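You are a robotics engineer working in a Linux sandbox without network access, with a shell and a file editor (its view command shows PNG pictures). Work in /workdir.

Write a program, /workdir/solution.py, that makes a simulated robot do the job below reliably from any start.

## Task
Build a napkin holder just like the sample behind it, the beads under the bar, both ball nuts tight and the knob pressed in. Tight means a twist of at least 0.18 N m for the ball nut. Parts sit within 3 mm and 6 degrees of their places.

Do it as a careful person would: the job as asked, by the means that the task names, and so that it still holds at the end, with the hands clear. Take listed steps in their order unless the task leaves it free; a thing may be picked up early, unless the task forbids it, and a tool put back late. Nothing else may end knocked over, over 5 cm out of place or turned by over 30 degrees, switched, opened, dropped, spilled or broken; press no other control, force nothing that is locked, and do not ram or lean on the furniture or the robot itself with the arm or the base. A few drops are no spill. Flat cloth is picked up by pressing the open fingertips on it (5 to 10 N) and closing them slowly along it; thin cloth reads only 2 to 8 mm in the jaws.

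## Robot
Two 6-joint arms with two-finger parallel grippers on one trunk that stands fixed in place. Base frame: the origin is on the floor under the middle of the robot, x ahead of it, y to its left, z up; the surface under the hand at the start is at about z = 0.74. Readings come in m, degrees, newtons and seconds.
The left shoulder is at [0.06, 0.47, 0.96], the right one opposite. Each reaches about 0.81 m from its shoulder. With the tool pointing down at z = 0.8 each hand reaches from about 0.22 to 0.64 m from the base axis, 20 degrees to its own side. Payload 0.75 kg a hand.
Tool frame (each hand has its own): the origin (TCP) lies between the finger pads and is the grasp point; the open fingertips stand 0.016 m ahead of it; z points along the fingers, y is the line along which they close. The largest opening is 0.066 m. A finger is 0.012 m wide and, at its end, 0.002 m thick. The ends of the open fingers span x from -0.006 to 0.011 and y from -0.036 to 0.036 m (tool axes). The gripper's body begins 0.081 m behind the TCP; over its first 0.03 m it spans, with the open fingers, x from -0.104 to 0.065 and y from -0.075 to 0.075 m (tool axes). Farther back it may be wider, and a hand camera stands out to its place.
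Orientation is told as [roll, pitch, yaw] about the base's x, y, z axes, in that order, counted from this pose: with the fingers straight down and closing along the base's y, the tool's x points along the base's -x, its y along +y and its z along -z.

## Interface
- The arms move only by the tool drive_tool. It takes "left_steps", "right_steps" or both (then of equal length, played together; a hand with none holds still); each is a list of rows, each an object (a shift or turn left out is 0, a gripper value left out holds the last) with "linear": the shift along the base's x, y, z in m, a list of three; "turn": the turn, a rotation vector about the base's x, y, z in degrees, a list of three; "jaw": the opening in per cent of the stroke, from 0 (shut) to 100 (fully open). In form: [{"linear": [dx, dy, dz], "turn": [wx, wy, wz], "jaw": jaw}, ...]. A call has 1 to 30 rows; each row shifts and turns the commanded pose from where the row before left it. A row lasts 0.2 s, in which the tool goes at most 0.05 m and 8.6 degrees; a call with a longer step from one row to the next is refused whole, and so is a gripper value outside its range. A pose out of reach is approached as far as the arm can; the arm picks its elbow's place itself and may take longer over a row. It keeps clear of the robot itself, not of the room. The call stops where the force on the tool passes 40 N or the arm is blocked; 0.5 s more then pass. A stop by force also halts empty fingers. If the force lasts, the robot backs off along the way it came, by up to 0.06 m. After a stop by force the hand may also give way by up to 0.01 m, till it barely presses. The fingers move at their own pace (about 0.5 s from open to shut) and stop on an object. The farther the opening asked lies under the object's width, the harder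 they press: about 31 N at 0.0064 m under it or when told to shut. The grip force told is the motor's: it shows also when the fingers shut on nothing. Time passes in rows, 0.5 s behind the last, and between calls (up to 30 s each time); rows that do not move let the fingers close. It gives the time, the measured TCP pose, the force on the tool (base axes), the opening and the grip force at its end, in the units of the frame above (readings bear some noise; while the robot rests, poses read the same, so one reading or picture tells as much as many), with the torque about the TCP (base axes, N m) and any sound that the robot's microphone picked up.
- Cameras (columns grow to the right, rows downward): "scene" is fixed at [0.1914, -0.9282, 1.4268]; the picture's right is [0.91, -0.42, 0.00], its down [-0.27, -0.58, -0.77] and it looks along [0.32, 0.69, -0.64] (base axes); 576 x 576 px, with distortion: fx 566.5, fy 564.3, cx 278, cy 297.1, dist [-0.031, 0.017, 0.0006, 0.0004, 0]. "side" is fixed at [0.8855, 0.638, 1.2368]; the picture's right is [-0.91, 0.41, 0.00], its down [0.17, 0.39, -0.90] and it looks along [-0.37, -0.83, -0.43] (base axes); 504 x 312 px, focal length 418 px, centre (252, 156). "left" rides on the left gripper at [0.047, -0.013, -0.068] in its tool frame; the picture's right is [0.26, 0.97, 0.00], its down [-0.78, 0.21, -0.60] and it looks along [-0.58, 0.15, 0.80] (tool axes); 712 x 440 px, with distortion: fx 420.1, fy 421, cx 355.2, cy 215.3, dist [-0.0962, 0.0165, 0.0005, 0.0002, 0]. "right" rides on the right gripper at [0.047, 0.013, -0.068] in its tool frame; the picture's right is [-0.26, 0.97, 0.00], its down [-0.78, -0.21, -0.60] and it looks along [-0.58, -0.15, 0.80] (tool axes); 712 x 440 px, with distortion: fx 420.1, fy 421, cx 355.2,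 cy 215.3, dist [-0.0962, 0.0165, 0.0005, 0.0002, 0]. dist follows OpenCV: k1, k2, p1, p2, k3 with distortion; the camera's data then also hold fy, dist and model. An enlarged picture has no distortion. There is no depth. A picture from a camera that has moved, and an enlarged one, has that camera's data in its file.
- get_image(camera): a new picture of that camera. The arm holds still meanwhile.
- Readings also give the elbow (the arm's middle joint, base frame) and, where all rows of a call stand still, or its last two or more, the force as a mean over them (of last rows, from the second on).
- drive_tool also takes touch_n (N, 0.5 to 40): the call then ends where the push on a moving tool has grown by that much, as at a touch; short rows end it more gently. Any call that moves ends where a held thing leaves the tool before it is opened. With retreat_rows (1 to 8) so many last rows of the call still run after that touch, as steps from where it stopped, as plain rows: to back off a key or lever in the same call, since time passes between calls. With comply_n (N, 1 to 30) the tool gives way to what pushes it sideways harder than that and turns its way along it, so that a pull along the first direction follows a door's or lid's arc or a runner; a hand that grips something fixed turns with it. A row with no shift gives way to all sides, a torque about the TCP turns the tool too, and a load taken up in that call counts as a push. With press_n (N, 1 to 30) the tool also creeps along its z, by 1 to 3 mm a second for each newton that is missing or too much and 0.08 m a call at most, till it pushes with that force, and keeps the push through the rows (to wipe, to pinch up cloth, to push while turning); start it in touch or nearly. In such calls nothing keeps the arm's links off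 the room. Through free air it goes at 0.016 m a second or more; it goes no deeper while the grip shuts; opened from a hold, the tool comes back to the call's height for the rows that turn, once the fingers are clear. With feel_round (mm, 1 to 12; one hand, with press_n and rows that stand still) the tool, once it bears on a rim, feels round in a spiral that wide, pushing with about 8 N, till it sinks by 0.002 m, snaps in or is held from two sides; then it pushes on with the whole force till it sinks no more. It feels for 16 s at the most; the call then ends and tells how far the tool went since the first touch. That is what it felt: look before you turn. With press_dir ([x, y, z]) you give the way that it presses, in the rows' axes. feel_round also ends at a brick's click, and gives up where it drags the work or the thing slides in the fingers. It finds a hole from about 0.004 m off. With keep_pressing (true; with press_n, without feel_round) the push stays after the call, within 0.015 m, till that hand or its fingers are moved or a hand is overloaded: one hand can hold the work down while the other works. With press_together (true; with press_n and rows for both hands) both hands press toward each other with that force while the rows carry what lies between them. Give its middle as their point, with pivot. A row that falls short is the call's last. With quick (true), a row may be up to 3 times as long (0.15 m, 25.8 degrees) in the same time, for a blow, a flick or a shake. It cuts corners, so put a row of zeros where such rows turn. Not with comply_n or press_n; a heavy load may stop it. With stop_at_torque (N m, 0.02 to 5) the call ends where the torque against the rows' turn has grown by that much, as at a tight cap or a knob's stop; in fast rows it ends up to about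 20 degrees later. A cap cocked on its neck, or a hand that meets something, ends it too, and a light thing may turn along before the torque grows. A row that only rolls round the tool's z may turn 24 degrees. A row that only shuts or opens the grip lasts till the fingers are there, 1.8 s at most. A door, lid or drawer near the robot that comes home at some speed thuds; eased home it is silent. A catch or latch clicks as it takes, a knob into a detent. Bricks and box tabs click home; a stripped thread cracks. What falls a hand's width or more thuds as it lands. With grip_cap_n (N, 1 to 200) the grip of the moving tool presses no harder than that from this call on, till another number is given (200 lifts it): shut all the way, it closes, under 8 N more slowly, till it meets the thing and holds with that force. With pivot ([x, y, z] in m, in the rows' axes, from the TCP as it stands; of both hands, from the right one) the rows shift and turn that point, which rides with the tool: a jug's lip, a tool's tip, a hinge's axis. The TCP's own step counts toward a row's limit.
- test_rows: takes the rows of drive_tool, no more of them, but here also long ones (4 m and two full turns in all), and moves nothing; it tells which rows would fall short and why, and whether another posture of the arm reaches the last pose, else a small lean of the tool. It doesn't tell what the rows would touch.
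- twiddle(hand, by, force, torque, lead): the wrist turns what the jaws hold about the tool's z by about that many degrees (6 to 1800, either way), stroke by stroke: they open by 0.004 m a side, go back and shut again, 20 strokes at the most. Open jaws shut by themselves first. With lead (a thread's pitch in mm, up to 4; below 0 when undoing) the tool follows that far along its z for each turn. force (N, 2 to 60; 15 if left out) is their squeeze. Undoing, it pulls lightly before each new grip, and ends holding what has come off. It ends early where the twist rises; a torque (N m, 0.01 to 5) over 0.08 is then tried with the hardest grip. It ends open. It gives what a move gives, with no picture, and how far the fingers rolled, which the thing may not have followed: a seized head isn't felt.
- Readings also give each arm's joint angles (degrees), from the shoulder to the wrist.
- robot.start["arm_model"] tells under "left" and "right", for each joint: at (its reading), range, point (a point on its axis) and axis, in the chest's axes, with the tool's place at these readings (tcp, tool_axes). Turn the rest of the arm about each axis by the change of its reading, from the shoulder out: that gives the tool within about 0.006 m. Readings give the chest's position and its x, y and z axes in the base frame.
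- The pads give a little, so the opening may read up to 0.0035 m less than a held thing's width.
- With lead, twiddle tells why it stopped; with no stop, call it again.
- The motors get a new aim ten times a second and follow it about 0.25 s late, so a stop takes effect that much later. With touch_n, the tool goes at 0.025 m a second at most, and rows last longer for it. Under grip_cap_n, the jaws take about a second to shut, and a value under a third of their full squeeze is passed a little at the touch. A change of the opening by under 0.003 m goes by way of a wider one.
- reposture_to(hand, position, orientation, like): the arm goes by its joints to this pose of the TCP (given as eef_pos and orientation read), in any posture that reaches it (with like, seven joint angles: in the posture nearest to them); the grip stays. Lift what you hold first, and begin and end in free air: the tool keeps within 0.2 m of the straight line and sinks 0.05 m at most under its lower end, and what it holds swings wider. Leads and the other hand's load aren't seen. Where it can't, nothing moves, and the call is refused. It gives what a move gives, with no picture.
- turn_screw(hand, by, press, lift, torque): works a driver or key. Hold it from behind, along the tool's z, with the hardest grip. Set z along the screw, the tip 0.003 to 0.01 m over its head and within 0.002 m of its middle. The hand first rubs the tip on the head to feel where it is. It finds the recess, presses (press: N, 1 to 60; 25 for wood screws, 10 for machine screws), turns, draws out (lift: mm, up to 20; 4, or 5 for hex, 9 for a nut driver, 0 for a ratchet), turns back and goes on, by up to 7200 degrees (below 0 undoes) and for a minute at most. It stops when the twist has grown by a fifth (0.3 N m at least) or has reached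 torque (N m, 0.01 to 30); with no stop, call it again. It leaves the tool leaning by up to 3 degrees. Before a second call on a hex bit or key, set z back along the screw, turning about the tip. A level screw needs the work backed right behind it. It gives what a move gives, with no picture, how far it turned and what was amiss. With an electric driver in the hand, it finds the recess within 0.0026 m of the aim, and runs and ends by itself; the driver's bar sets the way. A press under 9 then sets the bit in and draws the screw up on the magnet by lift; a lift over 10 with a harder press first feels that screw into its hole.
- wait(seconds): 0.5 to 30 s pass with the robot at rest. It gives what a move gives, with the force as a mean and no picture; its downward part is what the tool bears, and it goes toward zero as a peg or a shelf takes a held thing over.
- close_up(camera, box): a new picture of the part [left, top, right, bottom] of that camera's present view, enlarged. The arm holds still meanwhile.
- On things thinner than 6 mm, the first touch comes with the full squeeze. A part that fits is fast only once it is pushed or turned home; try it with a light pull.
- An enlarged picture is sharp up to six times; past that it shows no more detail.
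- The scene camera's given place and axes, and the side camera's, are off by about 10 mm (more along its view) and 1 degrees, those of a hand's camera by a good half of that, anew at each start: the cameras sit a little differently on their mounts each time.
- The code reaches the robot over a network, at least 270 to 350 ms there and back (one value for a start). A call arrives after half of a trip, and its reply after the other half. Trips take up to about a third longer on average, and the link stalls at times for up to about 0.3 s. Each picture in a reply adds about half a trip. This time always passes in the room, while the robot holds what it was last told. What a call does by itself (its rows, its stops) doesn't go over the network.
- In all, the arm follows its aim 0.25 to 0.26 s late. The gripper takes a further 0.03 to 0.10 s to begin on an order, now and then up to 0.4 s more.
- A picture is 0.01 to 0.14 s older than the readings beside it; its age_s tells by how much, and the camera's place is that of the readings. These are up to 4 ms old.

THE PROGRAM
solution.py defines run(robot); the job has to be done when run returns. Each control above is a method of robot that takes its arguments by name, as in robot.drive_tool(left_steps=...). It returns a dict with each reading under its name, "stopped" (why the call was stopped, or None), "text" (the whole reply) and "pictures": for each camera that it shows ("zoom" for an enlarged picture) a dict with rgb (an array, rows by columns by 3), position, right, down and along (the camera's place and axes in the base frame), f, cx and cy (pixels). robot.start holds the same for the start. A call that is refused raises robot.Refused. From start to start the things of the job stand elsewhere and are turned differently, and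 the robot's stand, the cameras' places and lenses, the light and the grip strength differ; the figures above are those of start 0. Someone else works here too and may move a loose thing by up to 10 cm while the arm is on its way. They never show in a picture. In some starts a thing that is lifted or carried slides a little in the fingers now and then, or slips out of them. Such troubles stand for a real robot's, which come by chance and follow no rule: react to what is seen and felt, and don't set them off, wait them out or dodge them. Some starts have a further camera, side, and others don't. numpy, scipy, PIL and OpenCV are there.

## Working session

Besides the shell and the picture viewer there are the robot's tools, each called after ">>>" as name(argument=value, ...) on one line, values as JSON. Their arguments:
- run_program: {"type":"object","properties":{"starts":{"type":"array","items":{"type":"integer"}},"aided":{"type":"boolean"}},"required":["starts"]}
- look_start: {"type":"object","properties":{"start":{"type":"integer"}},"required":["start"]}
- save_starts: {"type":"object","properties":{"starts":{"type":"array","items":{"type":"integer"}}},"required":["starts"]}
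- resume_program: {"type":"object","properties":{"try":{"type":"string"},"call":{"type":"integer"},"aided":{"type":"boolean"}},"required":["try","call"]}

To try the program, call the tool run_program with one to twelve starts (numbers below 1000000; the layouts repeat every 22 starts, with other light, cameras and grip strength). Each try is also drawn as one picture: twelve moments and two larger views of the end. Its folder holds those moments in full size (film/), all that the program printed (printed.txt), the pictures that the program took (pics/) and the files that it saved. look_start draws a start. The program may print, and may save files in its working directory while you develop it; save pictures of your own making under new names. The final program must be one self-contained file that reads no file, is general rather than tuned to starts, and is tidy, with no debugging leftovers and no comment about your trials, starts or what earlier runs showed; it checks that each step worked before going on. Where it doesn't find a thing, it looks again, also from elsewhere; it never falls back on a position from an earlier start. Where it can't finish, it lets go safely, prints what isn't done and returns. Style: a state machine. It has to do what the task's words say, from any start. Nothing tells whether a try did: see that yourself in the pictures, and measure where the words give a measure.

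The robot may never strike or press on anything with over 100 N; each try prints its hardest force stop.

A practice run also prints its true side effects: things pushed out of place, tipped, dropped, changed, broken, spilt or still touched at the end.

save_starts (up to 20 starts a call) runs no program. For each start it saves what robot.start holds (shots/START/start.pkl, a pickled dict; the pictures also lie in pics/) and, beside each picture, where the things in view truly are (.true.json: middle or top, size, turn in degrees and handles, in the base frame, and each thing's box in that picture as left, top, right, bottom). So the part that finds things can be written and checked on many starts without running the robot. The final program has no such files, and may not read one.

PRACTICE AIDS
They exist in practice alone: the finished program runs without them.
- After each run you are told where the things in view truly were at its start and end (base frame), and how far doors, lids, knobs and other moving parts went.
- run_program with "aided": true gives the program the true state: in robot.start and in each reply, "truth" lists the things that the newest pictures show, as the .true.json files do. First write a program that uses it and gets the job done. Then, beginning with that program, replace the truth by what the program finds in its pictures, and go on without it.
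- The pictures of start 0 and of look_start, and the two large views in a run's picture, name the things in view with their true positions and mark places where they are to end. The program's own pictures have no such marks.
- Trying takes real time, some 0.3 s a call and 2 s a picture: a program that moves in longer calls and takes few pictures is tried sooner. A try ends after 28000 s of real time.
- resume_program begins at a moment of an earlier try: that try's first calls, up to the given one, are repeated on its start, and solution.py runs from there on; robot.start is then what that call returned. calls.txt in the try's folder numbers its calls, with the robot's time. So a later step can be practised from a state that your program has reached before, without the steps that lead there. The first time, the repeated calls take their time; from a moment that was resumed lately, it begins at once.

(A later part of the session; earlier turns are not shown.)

```bash
cd /workdir; cat src/l_job.py; cat src/h_finding.py
```

```text
# ---------------------------------------------------------------- the job

PATIENCE = 9        # how many troubles in a row are borne before the job is given up
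STAMINA = 150       # how many states may pass without a further part being in place
PULLS = 20          # how often the base is drawn or its way cleared, at the most


class Job:
    """The state machine: each state is a method that returns the next one."""

    def __init__(self, robot):
        self.robot, self.belief = robot, Belief()
        self.arms = [Arm(robot, self.belief, hand) for hand in ("left", "right")]
        self.world = World(self.belief)
        self.eyes = Eyes(robot, self.belief, self.world)
        self.planner = Planner(self.world, self.arms)
        self.hands = Hands(self.world, self.eyes, self.planner)
        self.move = self.seat = self.arm = self.way = None
        self.troubles = self.idle = self.progress = self.pulls = 0
        self.awkward, self.doubts = [], []
        self.makeshift = False      # whether the base has had to be drawn for the sake of a single seat

    def run(self, state):
        while state:
            self.idle += 1
            state = self.leave if self.idle > STAMINA else state
            try:
                note_state(self, state)  #dbg
                state = state()
            except (Trouble, self.robot.Refused) as trouble:
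                print(trouble)
                log("TROUBLE", trouble)  #dbg
                self.troubles += 1
                state = None if state == self.leave else self.recover if self.troubles < PATIENCE else self.leave

    # getting one's bearings

    def survey(self):
        """Take the arms out of the way and find the fixtures."""
        world, eyes = self.world, self.eyes
        for arm in self.arms:
            eyes.learn_mount(arm, None if self.troubles else self.robot.start["pictures"][arm.hand])
            self.hands.park(arm)
        views = eyes.scene_views(WORK if self.troubles else None)
        for fixture in (world.sample, world.rack, world.tray, world.base):
            eyes.align(views)
            if not eyes.find_fixture(fixture, views, eyes.scene_camera, ["scene"]):
                raise Trouble(f"the {fixture.name} was not found")
            eyes.balance("scene", views[0], fixture)
        return self.calibrate

    def calibrate(self):
        """Let each hand see the fixtures from several sides, which tells the arm's errors and their exact places."""
        world = self.world
        for arm in [arm for arm in self.arms if arm.held] or self.arms[::-1]:
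            side = -math.copysign(1, arm.shoulder[1])
            own = min(world.rack, world.tray, key=lambda fixture: norm(fixture.T[:3, 3] - arm.shoulder))
            for fixture, distance, turn, slope in ((world.base, 0.38, 0, 25), (world.base, 0.32, 70, 20),
                                                   (world.base, 0.32, -60, 30), (own, 0.34, 0, 15)):
                self.hands.view(arm, fixture.T[:3, 3], distance, turn * side, slope)
        log("CASTS", *[(c, len(v), self.eyes.cast(c)) for c, v in self.eyes.casts.items()])  #dbg
        if any(arm.held for arm in self.arms):
            return self.choose
        return self.take_stock if world.parts else self.read_sample

    def read_sample(self):
        """See in the sample which spindles are to be dark and which pale; a hidden one is like its fellow in the other row."""
        target, seen = self.world.sample.T[:3, 3] + UP * 0.05, []
        for arm in self.arms:
            self.hands.park(arm)
        closer = (self.hands.view(arm, target, distance, turn, 50)
                  for distance, turn, arm in itertools.product((0.32, 0.44, 0.56), (40, -40), self.arms))
        for view in filter(None, itertools.chain([self.eyes.scene_close_up(target)], closer)):
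            seen.append(self.eyes.sample_woods(view))
            woods = np.ma.masked_invalid(seen).mean(0).filled(math.nan)
            woods = np.where(np.isnan(woods), np.roll(woods, 4), woods)
            dark, pale = np.sort(woods)[3:5]
            log("PATTERN", (woods > dark).astype(int), woods)  #dbg
            if np.isfinite(woods).all() and pale > dark + 0.35 - 0.05 * self.troubles:
                self.world.lay_out([SPINDLES[int(wood > dark)] for wood in woods])
                return self.take_stock
        raise Trouble("the sample's spindles cannot be made out")

    def take_stock(self):
        """Make sure from the scene camera of where the fixtures and the loose parts are, and find those that are not there."""
        world, eyes = self.world, self.eyes
        for arm in self.arms:
            self.hands.park(arm)
        views = eyes.scene_views(WORK)
        for fixture in world.fixtures[:3]:
            before = fixture.T
            if not eyes.confirm(fixture, views) and eyes.find_fixture(fixture, views, eyes.scene_camera, ["scene"]):
                if norm(difference(fixture.T, before) * vec(1, 1, 1, 0.1, 0.1, 0.1)) > 0.005:
                    return self.calibrate
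            eyes.align(views)
        eyes.find_parts(views, [part for part in world.parts if not part.arm and not part.done], 0.07)
        eyes.review(views)
        return self.choose

    def search(self):
        """Look with the hands' cameras for the parts that are nowhere to be seen."""
        world, eyes = self.world, self.eyes
        missing = world.missing
        places = [part.last_seen for part in missing if part.last_seen is not None]
        places += [fixture.T[:3, 3] for fixture in (world.rack, world.base, world.tray)]
        grid = [vec(x, y, TRAY_Z) for x in (0.3, 0.47, 0.64) for y in np.arange(-0.66, 0.45, 0.18)]
        eyes.refuted.clear()
        for place in places + sorted(grid, key=lambda point: norm(point - places[0])):
            view = self.hands.view(self.hands.nearest(place), vec(*place[:2], TRAY_Z), 0.3, (0, 50, -50)[self.troubles % 3])
            if view:
                eyes.find_seated(view, missing, world.stage)
                eyes.find_parts([view], [part for part in missing if part.local is None], 0.2, around(place, 0.18))
            if not world.missing:
                return self.choose
        for part in missing:
            part.sought = True
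        if world.missing:
            for part in world.things(*world.fixtures):
                if not part.seat and part.kind.tint is world.missing[0].kind.tint:
                    part.move(None)
            self.troubles += PATIENCE // 3
            raise Trouble(f"a {world.missing[0].kind.name} is nowhere to be seen")
        return self.choose

    def recover(self):
        """Get one's bearings again after a trouble. A part in hand is to be taken anew, but for the knob, which cannot stand."""
        world, eyes = self.world, self.eyes
        for arm in self.arms:
            arm.planned = arm.q
        if not world.parts:
            return self.survey
        fixture = self.seat.fixture if self.seat else world.base
        arm = self.hands.nearest(fixture.T[:3, 3])
        if not arm.held:
            return self.take_stock
        for turn in (0, 45, -45):
            view = self.hands.view(arm, fixture.T[:3, 3], 0.36, turn)
            if view and fixture in view.marks:
                part = arm.held
                part.failed.append((arm, part.grasp))
                part.grasp = Grasp(part.grasp.T, min(part.grasp.width, arm.width + 0.002), fitting=part.kind is KNOB)
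                return self.choose
            if view and eyes.find_fixture(fixture, [view], arm.camera_function(arm.q), arm.names, around(fixture.T[:3, 3], 0.1)):
                return self.calibrate
        return self.take_stock

    # the work

    def choose(self):
        """Decide what to do next."""
        world, planner = self.world, self.planner
        done = sum(seat.done for seat in world.seats)
        if done > self.progress:
            for seat in world.seats:
                seat.done &= not (self.troubles and seat.kind is PLATE)     # nothing holds it, so it may have been disturbed
            self.progress, self.troubles, self.idle = done, 0, 0
        if not world.stage:
            return self.leave
        held = next((arm.held for arm in self.arms if arm.held), None)
        if not held and world.missing:
            return self.search
        if not held and not any(seat.part for seat in world.stage):
            self.way = self.pulls < PULLS and not self.makeshift and planner.pulls(planner.unhandiness, 1.2 + 0.4 * self.pulls)
            if self.way:
                return self.shift_base
            self.awkward = [] if done else planner.stranded()
            if self.awkward:
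                return self.loosen
        for seat in sorted(world.stage, key=planner.urgency):
            self.seat, self.arm = seat, None
            if seat.part and seat.part.kind is seat.kind and not held:
                return self.screw if seat.kind is NUT and not seat.fast else self.check
            self.move = None if seat.part or held and held.kind is not seat.kind else planner.route(seat)
            if self.move:
                log("MOVE", seat.kind.name, self.move.arm.hand, "%.1f/%.1f" % (self.move.effort, self.move.cost), self.move.final,  #dbg
                    self.move.part.T[:3, 3], self.move.spot[:3, 3])  #dbg
                return self.carry if held else self.pick
        log("NO ROUTE", world.stage[0].kind.name)  #dbg
        if held:
            self.move = planner.stow(held)
            return self.carry if self.move else self.leave
        return self.unblock

    def unblock(self):
        """No seat can be filled as things stand: get at a part that cannot be taken, or else bring the base nearer to it."""
        world, planner = self.world, self.planner
        needed = [part for part in world.things(*world.fixtures) if not part.done and part.shoves < SHOVES
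                  and any(seat.kind is part.kind for seat in world.stage)]
        self.awkward = [part for part in needed if part.shoves < SHOVES - 6
                        and planner.prospect(part.kind, part.T, Relief(world.things(part))) > AWKWARD]
        self.way = not self.awkward and self.pulls < PULLS and planner.pulls(planner.shortfall, 0.2)
        if self.way:
            self.makeshift = True
            return self.shift_base
        self.awkward = self.awkward or needed
        return self.loosen if self.awkward else self.leave

    def loosen(self):
        """Bring a part that lies awkwardly to where it can be taken: carry it there, or else draw it out."""
        world, planner = self.world, self.planner
        part = min(self.awkward, key=lambda part: part.shoves)
        part.shoves += 1
        self.seat = None
        self.move = planner.stow(part, lambda points: world.off_base(points) > 0.035)
        log("LOOSEN", part.kind.name, part.T[:3, 3], part.T[2, :3], self.move and self.move.effort)  #dbg
        if self.move and self.move.effort < AWKWARD:
            part.shoves += 2
            return self.pick
        drag = None if part.seat else planner.drag(part)
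        if drag:
            log("DRAG", drag.arm.hand, "%.1f/%.1f" % (drag.effort, drag.cost), drag.shift * 1e3)  #dbg
            self.hands.drag(drag)
        elif self.move:
            return self.pick
        else:
            part.shoves, part.stuck = part.shoves + 1, True
            view = self.hands.view(self.hands.nearest(part.T[:3, 3]), part.T[:3, 3], 0.2, (0, 60, -60)[part.shoves % 3])
            if view:
                self.hands.regard(view, part)
        return self.choose

    def shift_base(self):
        """Clear the way for the base, and draw it within reach."""
        world, pulls = self.world, self.way
        self.pulls, self.seat = self.pulls + 1, None
        outline = np.vstack([apply(T, BASE_AREA) for _, T in pulls])
        swept = cKDTree(outline[:, :2])
        log("PULLS", [int(r) for r, _ in pulls], difference(pulls[-1][1], world.base.T) * U6)  #dbg
        for part in world.things(*world.fixtures):
            points = apply(part.T, part.kind.bulk)
            if not part.seat and points[:, 2].min() < TABLE_Z + 0.012 and swept.query(points[:, :2])[0].min() < 0.012:
                self.move = self.planner.stow(part, lambda points: swept.query(points[..., :2])[0] > 0.03)
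                if self.move:
                    return self.pick
        rod = pulls[0][0]
        arm = self.hands.pull(rod, [T for _, T in itertools.takewhile(lambda pull: pull[0] == rod, pulls[:5])])
        view = self.hands.view(arm, world.base.T[:3, 3], 0.3, 0, 20)
        log("base", difference(world.base.T, pulls[-1][1]) * U6)  #dbg
        if not view or world.base not in view.marks:
            raise Trouble("the base is not where it was drawn")
        return self.choose

    def pick(self):
        return self.carry if self.hands.pick(self.move) else self.choose

    def carry(self):
        move = self.move
        self.arm, self.seat = move.arm, move.seat
        if not move.seat:
            self.hands.set_down(move.arm, move.spot)
            return self.choose
        if move.part.kind is NUT:
            self.hands.start_nut(move.arm, move.seat)
            return self.screw
        self.hands.put_in(move.arm, move.seat, move.final)
        return self.check if move.final else self.choose

    def screw(self):
        """Turn the nut, stroke by stroke, down its rod until it meets the collar; the last strokes are slower."""
        seat, hands = self.seat, self.hands
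        self.arm = self.arm or hands.reach_nut(seat)
        for _ in range(16):
            hands.wind_back(self.arm, seat)
            if seat.snug:
                return self.tighten
            seat.snug = hands.stroke(self.arm, (11 if hands.height(seat.part, seat) < 0.0035 else 20) * DEG)
        raise Trouble("the ball nut does not come down")

    def tighten(self):
        """Turn the nut on slowly until it withstands the full twist; if the fingers slip, they press down less."""
        seat, twists = self.seat, []
        for press in (6, 6, 3, 3, 0, 0):
            twists.append(self.hands.wrench(self.arm, press))
            seat.fast = twists[-1] >= TIGHT
            if seat.fast:
                print(f"a ball nut has withstood {twists[-1]:.3f} N m")
                return self.check
            if len(twists) > 1 and max(twists) < 0.04:
                seat.snug = False
                return self.screw
            self.hands.wind_back(self.arm, seat)
        self.doubts.append(f"a ball nut slips in the fingers at {max(twists):.2f} N m")
        seat.fast = True
        return self.check

    def check(self):
        """See that the part sits all the way down in its seat, if need be from several sides."""
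        seat, part, hands = self.seat, self.seat.part, self.hands
        arm = self.arm or hands.nearest(seat.T[:3, 3])
        if self.arm:
            hands.rise(arm, 0.022)
        margin = 0.003 if seat.fast or seat.failures > 1 else 0.0016 if seat.push else 0.0022
        heights, located = [], False
        for turn in [None] * bool(self.arm) + [0, 60, -60]:
            view = self.eyes.look(arm) if turn is None else hands.view(arm, seat.T[:3, 3], 0.22, turn, 35)
            if view and seat.fixture in view.marks:
                located = True
                if self.eyes.inspect(view, seat):
                    heights.append(hands.height(part, seat))
                    log("CHECK", seat.kind.name, "%.1f" % (heights[-1] * 1e3))  #dbg
                    if -0.003 < heights[-1] < margin:
                        seat.done = part.kind is not KNOB or seat.fast or seat.failures > 1
                        return self.choose if seat.done else self.press
                    if len(heights) > 1 and min(heights) > 0:
                        break
        if heights and max(heights) > 0:
            return self.press
        if located:
            part.lose()
        raise Trouble(f"the {seat.kind.name} is not in its place")

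    def press(self):
        """Press home a part that stands too high, a long one on both its ends; if that does not help, put it in anew."""
        seat, part = self.seat, self.seat.part
        seat.failures += 1
        if seat.failures > 5 or part.kind is NUT:
            self.doubts.append(f"a {part.kind.name} does not seem to sit all the way down")
            seat.done = True
            return self.choose
        if seat.failures == 3:
            part.move(part.T)
            return self.choose
        top = np.abs(part.T[2, :3]) @ part.kind.high
        for along in (-0.045, 0.045) if part.kind.length > 0.1 else (0.0,):
            self.arm = self.hands.poke(seat, apply(part.T, (along, 0, 0)) + UP * top)
        return self.check

    def leave(self):
        """Tell what is not done, put down what is in hand, and take the hands away."""
        undone = [seat.kind.name for seat in self.world.seats if not seat.done]
        if undone or not self.world.seats:
            print("Not done:", ", ".join(undone) or "the whole holder")
        elif not self.doubts:
            print("The holder is built.")
        for doubt in self.doubts:
            print("Not done:", doubt)
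        for arm in self.arms:
            arm.planned = arm.q
            if arm.held:
                move = self.planner.stow(arm.held)
                self.hands.put_down(arm, move and move.spot)
        for arm in self.arms:
            self.hands.park(arm)


def run(robot):
    job = Job(robot)
    job.run(job.survey)


# ---------------------------------------------------------------- finding things in pictures

JITTER = [mm(0, 0, 0), mm(4, 0, 0), mm(-4, 0, 0), mm(0, 4, 0), mm(0, -4, 0)]
GLARE = 215     # a pixel that is so bright in all three colours tells nothing of a thing's own


def around(point, distance):
    """The corners of the square of table that reaches that far from the point."""
    return vec(point[0] - distance, point[1] - distance, TABLE_Z), vec(point[0] + distance, point[1] + distance, TRAY_Z)


def tiles(view, pixels):
    """Boxes, each a third of the view across, that between them cover these pixels."""
    size = vec(view.width, view.height) // 3
    last = vec(view.width, view.height) - size
    pixels = pixels[view.shows(pixels)]
    corners = np.array(list(itertools.product(*(np.linspace(0, end, 33).round() for end in last))))
    low, high = corners + 10 * (corners > 0), corners + size - 10 * (corners < last)
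    inside = ((pixels > low[:, None]) & (pixels < high[:, None])).all(2)
    left, weight, boxes = inside.any(0), 1 / inside.sum(0).clip(1) ** 2, []
    while left.any():
        best = (inside[:, left] @ weight[left]).argmax()
        left &= ~inside[best]
        boxes.append([int(edge) for edge in (*corners[best], *(corners[best] + size))])
    return boxes


def share(view, tint, size):
    """For each pixel, how much of the square of that many pixels around it has the tint."""
    return cv2.blur(view.tinted(tint).astype(np.float32), (size, size))


def within(view, pixels):
    """What the view shows inside the outline of these pixels."""
    mask = np.zeros(view.blind.shape, np.uint8)
    if len(pixels) > 2:
        cv2.fillConvexPoly(mask, cv2.convexHull(np.round(pixels).astype(np.int32)), 1)
    return cv2.erode(mask, np.ones((3, 3), np.uint8)) > view.blind


def steep(view, points):
    """Whether the view looks down on each point steeply enough to tell what lies there."""
    sight = points - view.T[:3, 3]
    return np.linalg.norm(sight[..., :2], axis=-1) < -1.15 * sight[..., 2]


def paleness(view, pixels):
    """How light and yellow the view is at these pixels, which tells pale wood from dark."""
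    u, v = np.round(pixels).astype(int).T
    light, _, yellow = np.median(view.hues()[v, u], 0)
    return light + 8 * yellow


def spot_fixture(views, fixture, members, corners, taken):
    """The best fit of a fixture between two corners that lies on none of the fixtures taken, or None."""
    coarse = overhead(views, corners[0] - mm(150, 150, 0), corners[1] + mm(150, 150, 0), 0.003)
    if fixture.tint is TEAL:
        gate = share(coarse, TEAL, 25) > 0.02
    else:
        gate = share(coarse, fixture.tint, 35) > 0.35
    for other in taken:
        gate &= ~coarse.covered(other.members[0][0].solids, other.T)
    poses = [pose((0, 0, fixture.level), R) for R in turns(4, 180)]
    fits = []
    for _, pixel, index in sweep(coarse, members, poses, gate, 5):
        T = pose(coarse.on_level(pixel, fixture.level)[0], poses[index][:3, :3])
        if all(norm((T - fit.T)[:2, 3]) > 0.02 for fit in fits):
            fine = overhead(views, *around(T[:3, 3], 0.23), 0.0015)
            both = [locate(fine, members, T @ pose(R=R), spread((0.005, 0.005, 0.004), (0.7, 0.7, 2))) for R in HALF_TURNS[:2]]
            fits.append(max(both, key=lambda fit: fit.merit))
            if fits[-1].support > 0.8:
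                break
    return max((fit for fit in fits if fit.support > 0.6 and fit.count > 100), key=lambda fit: fit.merit, default=None)


def match_part(view, world, part, T, doubt, wide=True):
    """Fit a part near T; the fit's worth joins how well its edges and its colour agree."""
    fit = locate(view, part.members, T, doubt, world.screens(view, T, part.kind.length / 2 + 0.01, part), wide)
    inside = within(view, fit.pixels) & (view.rgb.min(2) < GLARE)
    colour = view.tinted(part.kind.tint)[inside].sum() / (inside.sum() + 1)
    fit.worth = fit.support * min(1.0, 0.4 + colour) * min(1.0, 0.5 + fit.count / 50) - 0.008 * fit.cost
    return fit


def identify(view, world, relief, part, pixel, turned):
    """The best fit of a loose part whose middle is seen near the pixel, turned about as the pose turned tells."""
    kind, guesses, fits = part.kind, [], []
    for level, shift in itertools.product((TABLE_Z, TRAY_Z), JITTER):
        T = relief.lay(kind, pose(view.on_level(pixel, level + turned[2, 3])[0] + shift, turned[:3, :3]))
        T = pose(view.on_level(pixel, T[2, 3])[0], T[:3, :3])
        if all(abs(T[2, 3] - other[2, 3]) > 0.003 or norm(difference(T, other)[3:]) > 5 * DEG for other in guesses):
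            guesses.append(T)
    for T in guesses:
        tilt = 0.3 if np.abs(T[2, :3]).max() > 0.9999 else 4
        fit = match_part(view, world, part, T, spread((0.003, 0.003, 0.001), (tilt, tilt, 2 if kind.length > 0.05 else 8)),
                         kind.length > 0.1)
        rest = min((abs(relief.lay(kind, shifted(fit.T, shift / 2))[2, 3] - fit.T[2, 3]) for shift in JITTER))
        fit.worth -= min(0.3, 20 * max(rest - 0.003, 0))
        fits.append(fit)
    return max(fits, key=lambda fit: fit.worth)


def spot_part(view, world, part, rests, most, zone):
    """The fits of a loose part in an overhead view, the best first: away from all known parts, and where zone is true."""
    kind = part.kind
    solids = [(thing, apply(thing.T @ M, corners)) for thing in world.things(part) for shape, M in thing.members
              for corners in shape.solids]
    known = view.covered([c for thing, c in solids if isinstance(thing, Part) or c[:, 2].max() > TABLE_Z + 0.035], SAME)
    free = view.tinted(kind.tint) & (cv2.dilate(known.astype(np.uint8), np.ones((5, 5), np.uint8)) == 0)
    gate = cv2.dilate((cv2.blur(free.astype(np.float32), (5, 5)) > 0.6).astype(np.uint8), np.ones((11, 11), np.uint8)) > known
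    v, u = np.mgrid[4:view.height:8, 4:view.width:8]
    gate &= np.kron(zone(view.on_level(np.c_[u.ravel(), v.ravel()], TABLE_Z + 0.01)).reshape(u.shape), np.ones((8, 8), bool))
    poses = kind.resting(rests)
    places = sweep(view, part.members, [shifted(T, UP * (TABLE_Z + 0.008)) for T in poses], gate, most)
    if not places:
        return []
    relief = Relief(world.things(part))
    fellows = Relief([other for other in world.things(part, *world.fixtures) if other.kind.tint is kind.tint and not other.seat])
    fits = [identify(view, world, relief, part, pixel, poses[index]) for _, pixel, index in places]
    for fit in fits:
        inside = within(view, fit.pixels)
        fit.worth -= known[inside].sum() / (inside.sum() + 1) / 2
        fit.worth -= 0.3 * (fellows.top(apply(fit.T, 0.5 * kind.bulk)) > TABLE_Z).any()
    return sorted(fits, key=lambda fit: -fit.worth)
```

```bash
cd /workdir; cat src/j_planner.py
```

```text
# ---------------------------------------------------------------- choosing grasps and routes


def finger_points():
    """Points on the fingers, y counted from the pads: with each its side, and whether it is taken with the fingers open."""
    rows, knots = [], (-62, -34, -28, 16)
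    for z in (16, 11, 4, -6, -18, -30, -45, -62):
        back, front, inner, outer = (np.interp(z, knots, values) for values in (
            (-24, -19, -17.5, -1.9), (26, 24, 17, 8.1), (5, 4.5, 4.2, 0), (36, 33, 21, 1.6)))
        rows += [(x * MM, side * y * MM, z * MM, side, opened) for x in np.linspace(back, front, 3 + (z < -10)) for side in (-1, 1)
                 for y, opened in ((inner, 0), ((inner + outer) / 2, 0.5), (outer, 1))]
    return np.array(rows)


FINGERS = finger_points()
BODY = np.array([(x, y, z) for xs, half, z in (((-35, -17, 0, 17, 35), 75, -81), ((-104, -86, -68, -50), 38, -92),
                                               ((30, 48, 67), 38, -66), ((85,), 38, -105))
                 for x in xs for y in np.linspace(-half, half, half // 9 + 1)]) * MM
RODS = np.array([(-ROD_X, 0, 0), (ROD_X, 0, 0)])
HOLES = np.array([(x, y, 0) for x in (-ROD_X, ROD_X) for y in HOLES_Y])
BASE_AREA = np.array(list(itertools.product(np.linspace(-98, 98, 29), np.linspace(-78, 78, 23), [0]))) * MM
UPRIGHT = np.array([pose(R=R) for R in turns(15)])
POKES = sum((pinch(0, 1.5, tilt) for tilt in (-30, 0, 10, 20, 30, 40, 50)), [])
DROPS = mm(0, 3, 6)     # how far over its place a part may be let go, if the fingers stick out below it
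SHOVES = 16         # how often a part is moved in the hope that it can then be taken
AWKWARD = 9.0       # a take that costs more is better avoided
DETOUR = 4.0        # what it is worth to do without setting a part down on its way


def spread_out(poses, points):
    """The points as each of a stack of poses places them."""
    return points @ poses[:, :3, :3].transpose(0, 2, 1) + poses[:, None, :3, 3]


def marks_of(seat):
    """Points on the seat's fixture that a hand's camera had better see."""
    return apply(seat.fixture.T, BASE_AREA[::17]) if seat else None


def hand_points(poses, widths, gaps):
    sideways = FINGERS[:, 3] * (np.reshape(widths, (-1, 1)) / 2 + np.reshape(gaps, (-1, 1)) * FINGERS[:, 4])
    return spread_out(poses, FINGERS[:, :3]) + sideways[..., None] * poses[:, None, :3, 1], spread_out(poses, BODY)


def crowding(relief, poses, widths, gaps, tight=False):
    """How little room the hand has at each pose; infinite where it has none, unless it may be a tight fit."""
    fingers, body = hand_points(poses, widths, gaps)
    cost = np.zeros(len(poses))
    for room, weight in zip(relief.rooms(fingers, 0, 1, 2, 3, 7), (20, 8, 3, 1.5, 0.5)):
        cost += np.where(room < -0.0006, weight, 0)
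        cost += np.where(room < (-0.0018 if tight else -0.0006), math.inf if weight == 20 else 0, 0)
    for room, weight in zip(relief.rooms(body, 6 if tight else 9, 19), (math.inf, 1)):
        cost += np.where(room < 0.003, weight, 0)
    return cost


def options(arm, poses, grasps, relief, lift, like=None, marks=None, tight=False):
    """For each grasp that the arm can make on a part at one of these poses, and lift from there: its cost and the tool's pose.

    Poses turned like a given one are preferred, and those from which the camera sees the marks."""
    grasps = list(grasps)
    if not grasps:
        return {}
    tools = poses[None] @ np.array([grasp.T for grasp in grasps])[:, None]
    cost = np.where(tools[..., 2, 2] < -0.3, 1 + tools[..., 2, 2], np.inf)
    for height in (0, lift + 0.018):
        live = np.isfinite(cost)
        cost[live] += arm.strain(shifted(tools[live], UP * height), 4 * DEG * tight)
    if like is not None:
        cost += 3 - (tools[..., :3, :3] * like[:3, :3]).sum((-1, -2))
    live = np.isfinite(cost)
    if marks is not None:
        cost[live] += 8 * np.maximum(0.2 - arm.outlook(shifted(tools[live], UP * lift), marks), 0)
    widths, gaps = np.array([(grasp.width, grasp.gap) for grasp in grasps])[np.nonzero(live)[0]].T
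    cost[live] += crowding(relief, tools[live], widths, gaps, tight)
    return {grasp: (cost[i, j], tools[i, j]) for i, (grasp, j) in enumerate(zip(grasps, cost.argmin(1))) if np.isfinite(cost[i, j])}


class Move:
    """A part to be taken with a grasp, and where it is to go: one of some poses, in a seat or free, for good or for now."""

    def __init__(self, cost, arm, part, grasp, taking):
        self.cost, self.arm, self.part, self.grasp, self.taking = cost, arm, part, grasp, taking
        self.effort = cost
        self.spot = self.seat = self.shift = None
        self.final = False

    def to(self, cost, spot, seat=None, final=False):
        move = copy.copy(self)
        move.cost, move.spot, move.seat, move.final = self.cost + cost, spot, seat, final
        return move


def cheapest(moves):
    return min((move for move in moves if move), key=lambda move: move.cost, default=None)


class Planner:
    """Chooses which arm takes which part in which way, and where the base has to stand for that."""

    def __init__(self, world, arms):
        self.world, self.arms = world, arms

    def distances(self, points):
        return np.stack([np.linalg.norm((points - arm.shoulder)[..., :2], axis=-1) for arm in self.arms])

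    def urgency(self, seat):
        """Sorts seats: filled ones first, then those far from the rack for spindles, and for the rest those hardest to reach."""
        place = seat.T[:3, 3]
        return not seat.part, -(norm(place - self.world.rack.T[:3, 3]) if seat.kind in SPINDLES else self.distances(place).min())

    def takes(self, arm, part, relief, grasps=None, like=None):
        """The best way for the arm to get each plain grasp on the part."""
        if part.arm:
            grasp = Grasp(inv(part.local), part.grasp.width, 0.0, part.grasp.fitting)
            return {grasp: Move(0.0, arm, part, grasp, None)} if part.arm is arm else {}
        found = {}
        for grasp, (cost, T) in options(arm, part.T @ part.kind.alike, grasps or part.kind.grasps, relief, 0.022, like).items():
            plain = grasp.plain
            cost += plain.cost + grasp.cost * (grasp is not plain) + 2 * part.failed.count((arm, plain))
            found[plain] = cheapest([found.get(plain), Move(cost, arm, part, grasp, T)])
        return found

    def all_takes(self, parts):
        """For each arm, the best way to get each plain grasp on any of the parts; and the relief with them all."""
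        ground = Relief(self.world.things(*parts))
        lying = [part for part in parts if not part.arm]
        found = {arm: {} for arm in self.arms}
        for part in parts:
            relief = Relief([other for other in lying if other is not part], ground)
            for arm in self.arms:
                for plain, move in self.takes(arm, part, relief).items():
                    found[arm][plain] = cheapest([found[arm].get(plain), move])
        return found, Relief(lying, ground) if len(parts) > 1 else ground

    def releases(self, kind, spot, seat, topple):
        """The poses in which a part may be let go at a spot: as it is to lie, or aslant, so that it falls over into that."""
        if seat or not topple or kind is PLATE or kind is NUT:
            return spot @ kind.alike
        poses = [spot @ pose(R=rot(axis * angle * DEG)) for axis in np.eye(3)[:1 + kind.round] for angle in (-38, 38)]
        floor = apply(spot, kind.bulk)[:, 2].min()
        return np.vstack([shifted(T, UP * (floor - apply(T, kind.bulk)[:, 2].min())) @ kind.alike for T in poses])

    def puts(self, takes, spot, seat, relief, topple=False):
        """The best of these takes that lets the part go at the spot."""
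        if not takes:
            return None
        first = next(iter(takes.values()))
        lift = seat.entries[0] + 0.005 if seat else 0.022
        for drop in DROPS[:None if first.part.arm and not seat else 1]:
            found = options(first.arm, shifted(self.releases(first.part.kind, spot, seat, topple), UP * drop), takes, relief, lift)
            if found:
                return cheapest(takes[plain].to(cost + 2 * topple + 500 * drop, T @ inv(plain.T), seat)
                                for plain, (cost, T) in found.items())
        return None

    def spots(self, kind, arms, near, relief, allowed=None):
        """Free places within these arms' reach where a part can be left, the handiest first, as (pose, seat)."""
        world = self.world
        which = [self.arms.index(arm) for arm in arms]

        def score(points):
            distance = self.distances(points)[which]
            return (np.maximum(distance.max(0) - 0.44, 0) + np.maximum(0.36 - distance.min(0), 0)
                    + 0.1 * np.linalg.norm((points - near)[..., :2], axis=-1))
        if not kind.stands:
            sockets = [seat for seat in world.stores + world.seats if seat.kind in SPINDLES and kind in SPINDLES and not seat.part]
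            return [(seat.T, seat) for seat in sorted(sockets, key=lambda seat: score(seat.T[:3, 3]))[:6]]
        points = np.array(list(itertools.product(np.arange(WORK[0][0], 0.7, 0.015), np.arange(WORK[0][1], WORK[1][1], 0.015), [0])))
        points = points[world.beyond(points) < -0.005]
        points[:, 2] = relief.top(points)
        points = points[(points[:, 2] < BASE_Z + MM) & (relief.top(points, 19) < points[:, 2] + MM)]
        sole = np.array(list(itertools.product(*(np.linspace(a - 0.007, b + 0.007, int((b - a) / 0.009) + 3)
                                                 for a, b in zip(kind.low[:2], kind.high[:2])), [0])))
        found, chosen = [], []
        for point in points[np.argsort(score(points))[:900]]:
            if all(norm(point - other) > 0.028 for other in chosen):
                poses = np.array([pose(point, R) @ kind.rests[0] for R in turns(180 if kind.round else 20, 180)])
                soles = spread_out(poses, sole)
                free = ((np.abs(relief.top(soles, 7) - point[2]) < MM) & (np.abs(relief.top(soles) - point[2]) < MM)).all(1)
                free &= (world.beyond(soles) < 0.01).all(1) & (allowed(soles).all(1) if allowed else True)
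                found += [(T, None) for T in poses[free]]
                chosen += [point] * int(free.any())
                if len(chosen) == 10 or len(found) > 40:
                    break
        return found

    def route(self, seat):
        """The next move on the best way to fill a seat: straight into it, or to a place where the part is taken anew."""
        kind = seat.kind
        parts = [part for part in self.world.parts if part.kind is kind and not part.done and part.local is not None]
        takes, relief = self.all_takes([part for part in parts if part.arm] or
                                       [part for part in parts if norm((part.T - seat.T)[:2, 3]) < 0.012] or parts)
        lift, best, seating = seat.entries[0] + 0.005, None, {}
        fitting = [grasp for grasp in kind.grasps if grasp.fitting and grasp.plain is grasp]
        for arm in self.arms:
            held = [grasp for grasp in takes[arm] if grasp.fitting and grasp not in fitting]
            seating[arm] = options(arm, seat.T @ kind.alike, fitting + held, relief, lift, marks=marks_of(seat))
            best = cheapest([best] + [takes[arm][grasp].to(cost, seat.T, seat, True) for grasp, (cost, _) in seating[arm].items()
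                                      if grasp in takes[arm]])
        for first, second in itertools.product(self.arms, repeat=2):
            onward = {grasp: cost + grasp.cost for grasp, (cost, _) in seating[second].items() if grasp in fitting}
            if not takes[first] or not onward:
                continue
            least = DETOUR + cheapest(takes[first].values()).cost + min(onward.values())
            if best and best.cost < least + 1:
                continue
            for spot, socket in self.spots(kind, (first, second), seat.T[:3, 3], relief):
                again = options(second, spot @ kind.alike, onward, relief, 0.022) if socket is not seat else {}
                if again:
                    rest = DETOUR + min(cost + onward[grasp] for grasp, (cost, _) in again.items())
                    move = self.puts(takes[first], spot, socket, relief)
                    if not move or move.cost > cheapest(takes[first].values()).cost + 5:
                        move = cheapest([move, self.puts(takes[first], spot, socket, relief, True)])
                    best = cheapest([best, move and move.to(rest, move.spot, socket)])
        return best

    def stow(self, part, allowed=None):
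        """The best move that leaves a part at a free and handy place."""
        takes, relief = self.all_takes([part])
        return cheapest(self.puts(takes[arm], spot, socket, relief, topple) for arm in self.arms if takes[arm]
                        for spot, socket in self.spots(part.kind, [arm], part.T[:3, 3], relief, allowed)[:12]
                        for topple in (False, True))

    # bringing awkward parts within reach

    def prospect(self, kind, T, relief):
        """What it would cost to take a part that lies at T."""
        ghost = Part(kind)
        ghost.move(T)
        return min([move.cost for arm in self.arms for move in self.takes(arm, ghost, relief).values()] + [2 * AWKWARD])

    def surroundings(self, part):
        """The relief that will surround a part when its turn comes."""
        world = self.world
        turn = next(i for i, seat in enumerate(world.seats) if seat.kind is part.kind)
        earlier = [seat for seat in world.seats[:turn] if not seat.part]
        relief = Relief(world.things(part, *(other for other in world.parts if not other.done
                                             and any(other.kind is seat.kind for seat in earlier))))
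        for seat in earlier:
            relief.add(seat.kind.shape, seat.T)
        return relief

    def stranded(self):
        """The loose parts that could hardly be taken when their turn comes."""
        return [part for part in self.world.things(*self.world.fixtures) if not part.seat and part.shoves < 6
                and (part.stuck or self.prospect(part.kind, part.T, self.surroundings(part)) > AWKWARD)]

    def remoteness(self, part, relief, later):
        """Tells for a shift how far the part would then still have to be drawn, round what is in its way, to lie handy."""
        steps = np.arange(-40, 41) * 0.009
        shifts = np.stack(np.broadcast_arrays(steps[:, None], steps, 0.0), -1)
        bodies, places = apply(part.T, 0.88 * part.kind.bulk) + shifts[:, :, None], part.T[:3, 3] + shifts
        distance = self.distances(places).min(0)
        free = (relief.rooms(bodies, 0)[0] > -0.0015) & (distance < 0.74) & (self.world.beyond(places) < 0.09)
        way = np.where(free & (later.rooms(bodies, 15)[0] > -0.002), 3 * np.maximum(distance - 0.55, 0), 1.0)
        for _ in range(70):
            way = np.where(free, np.minimum(way, cv2.erode(way, cv2.getStructuringElement(cv2.MORPH_CROSS, (3, 3))) + 0.009), 1.0)
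        way = cv2.erode(way, np.ones((3, 3), np.uint8))
        return lambda shift: way[tuple(np.round(shift[:2] / 0.009).astype(int) + 40)]

    def drag(self, part):
        """The best way to draw a part to where it can be taken. A ring on its edge is drawn so that it falls flat."""
        world, kind, T = self.world, part.kind, part.T
        relief, later = Relief(world.things(part)), self.surroundings(part)
        rolls = kind.round and abs(T[2, 2]) < 0.7
        topples, body = rolls and kind.length < 0.02, apply(T, 0.88 * kind.bulk)
        top = T[:3, 3] + UP * (kind.bulk * (np.abs(T[2, :3]) > 0.5) @ T[2, :3]).max()
        touches = np.vstack([pose(top) @ UPRIGHT @ grasp.T for grasp in POKES])
        best, remoteness = None, self.remoteness(part, relief, later)
        for direction in (heading(a * DEG) for a in range(0, 360, 20)):
            if rolls and abs(direction @ T[:3, 2]) < 0.85:
                continue
            effort = 0.0
            for step in range(4 if topples else 13):
                shift = direction * 0.009 * step
                way = shifted(touches, shift)
                strain = [arm.strain(way, 4 * DEG) + arm.strain(shifted(way, UP * 0.035), DEG) for arm in self.arms]
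                effort = np.maximum(effort, strain + crowding(relief, way, 0.0, 0.0) + 1 + way[:, 2, 2])
                if (np.isinf(effort.min()) or step and relief.rooms(body + shift, 0)[0] < -0.0015
                        or world.beyond(top + shift) > max(world.beyond(top), 0) + 0.03):
                    break
                if step in ((3,) if topples else (2, 4, 6, 9, 12)):
                    end = relief.lay(kind, pose(top + shift / 2) if topples else shifted(T, shift))
                    hemmed = sum(later.rooms(apply(end, kind.bulk), margin)[0] < -0.002 for margin in (3, 7, 15, 23))
                    which, touch = np.unravel_index(effort.argmin(), effort.shape)
                    move = Move(0.5 * effort.min(), self.arms[which], part, None, touches[touch])
                    move.shift = shift
                    rest = self.prospect(kind, end, later) + hemmed + 40 * remoteness(shift) * (not topples)
                    best = cheapest([best, move.to(rest + 15 * norm(shift), end)])
        return best

    # bringing the base within reach

    def hindrance(self, poses):
        """How much the base's rods, at each of these poses, would stand in the way of a hand that reaches out for a stuck part."""
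        rods, cost = spread_out(poses, RODS)[..., :2], np.zeros(len(poses))
        for place in (part.T[:3, 3] for part in self.world.things(*self.world.fixtures) if part.stuck):
            inward = min(((arm.shoulder - place)[:2] for arm in self.arms), key=norm)
            lane = place[:2] + np.clip((rods - place[:2]) @ unit(inward), 0, 0.2)[..., None] * unit(inward)
            cost += 300 * np.maximum(0.095 - np.linalg.norm(rods - lane, axis=-1), 0).sum(1) * (norm(inward) > 0.6)
        return cost

    def unhandiness(self, poses):
        """How badly the arms could work on the base at each of these poses."""
        world = self.world
        rods, holes = self.distances(spread_out(poses, RODS)), self.distances(spread_out(poses, HOLES))
        sockets = self.distances(np.array([seat.T[:3, 3] for seat in world.stores[:8]]))
        shared = np.minimum(holes.max(0).min(1), sockets.max(0).min())
        nut_side = self.distances(world.tray.T[:3, 3]).argmin()
        return (150 * np.maximum(rods.min(0) - 0.558, 0).sum(1) + 12 * np.maximum(rods[nut_side] - 0.558, 0).sum(1)
                + 2 * (rods.min(0) > 0.564).sum(1) + 100 * np.maximum(rods[nut_side] - 0.62, 0).sum(1)
                + 50 * np.maximum(holes.min(0) - 0.635, 0).sum(1) + 50 * np.maximum(shared - 0.635, 0))

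    def shortfall(self, poses):
        """How far, with the base at each of these poses, the next seats would be from the arms that can get at their parts."""
        world, costs = self.world, []
        for seat, part in itertools.product(world.stage, world.things(*world.fixtures)):
            if part.kind is seat.kind and not part.done:
                reach = self.distances(part.T[:3, 3])
                distance = self.distances(spread_out(poses, seat.local[None, :3, 3]))[reach < max(reach.min(), 0.64) + MM]
                costs.append(150 * np.maximum(distance.min(0)[:, 0] - 0.548, 0))
        return np.min(costs or [np.zeros(len(poses))], 0)

    def pulls(self, flaw, gain):
        """The pulls on its rods that best rid the base's place of a flaw, each as the rod's index and the base's pose after it.

        There are none unless they gain that much."""
        world = self.world
        rim = BASE_AREA[(np.abs(BASE_AREA[:, :2]) > mm(97, 77)).any(1)][::2]

        def badness(poses):
            overhang = np.maximum(world.beyond(spread_out(poses, rim)).max(1) - 0.025, 0)
            return flaw(poses) + self.hindrance(poses) + 150 * overhang
        best = badness(world.base.T[None])[0] - gain, []
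        if best[0] < 0:
            return []
        fixed = Relief(world.fixtures[1:])
        loose = Relief([part for part in world.things(*world.fixtures) if not part.seat and part.T[2, 3] < TABLE_Z + 0.0215])
        steps = np.array([0.015 * heading(a * DEG) for a in range(0, 360, 20)])
        poses, spent, histories = world.base.T[None], np.zeros(1), [[]]
        for _ in range(16):
            parent, rod, step = (index.ravel() for index in np.indices((len(poses), 2, len(steps))))
            lever_arm = np.einsum("nij,nj->ni", poses[parent, :3, :3], RODS[rod])
            grip = poses[parent, :3, 3] + lever_arm + steps[step]
            turn = np.cross(lever_arm, steps[step])[:, 2] / (0.11 ** 2 + ROD_X ** 2)
            new = poses[parent]
            new[:, :3, :3] = Rotation.from_rotvec(np.outer(turn, UP)).as_matrix() @ new[:, :3, :3]
            new[:, :3, 3] = grip - np.einsum("nij,nj->ni", new[:, :3, :3], RODS[rod])
            outline, far = spread_out(new, rim), self.distances(grip).min(0)
            cost = spent[parent] + 0.06 + 5 * np.maximum(far - 0.66, 0) + 0.15 * (loose.top(outline, 7) > TABLE_Z).any(1)
            cost += [0.5 * bool(histories[p] and histories[p][-1][0] != r) for p, r in zip(parent, rod)]
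            for margin, weight in ((3, 5.0), (7, 0.5), (15, 0.1)):
                cost += weight * (fixed.top(outline, margin) > TABLE_Z).any(1)
            cost += np.where((far > 0.73) | (world.beyond(spread_out(new, RODS)).max(1) > 0.015), np.inf, 0)
            total = cost + badness(new)
            order = np.argsort(total)[:np.isfinite(total).sum()]
            if not len(order):
                break
            cells = np.round(np.c_[new[order, :2, 3] / 0.008, np.arctan2(new[order, 1, 0], new[order, 0, 0]) / (4 * DEG)])
            order = order[np.sort(np.unique(cells, axis=0, return_index=True)[1])][:150]
            poses, spent, histories = new[order], cost[order], [histories[parent[i]] + [(rod[i], new[i])] for i in order]
            best = min(best, (total[order[0]], histories[0]), key=lambda item: item[0])
        return best[1]
```

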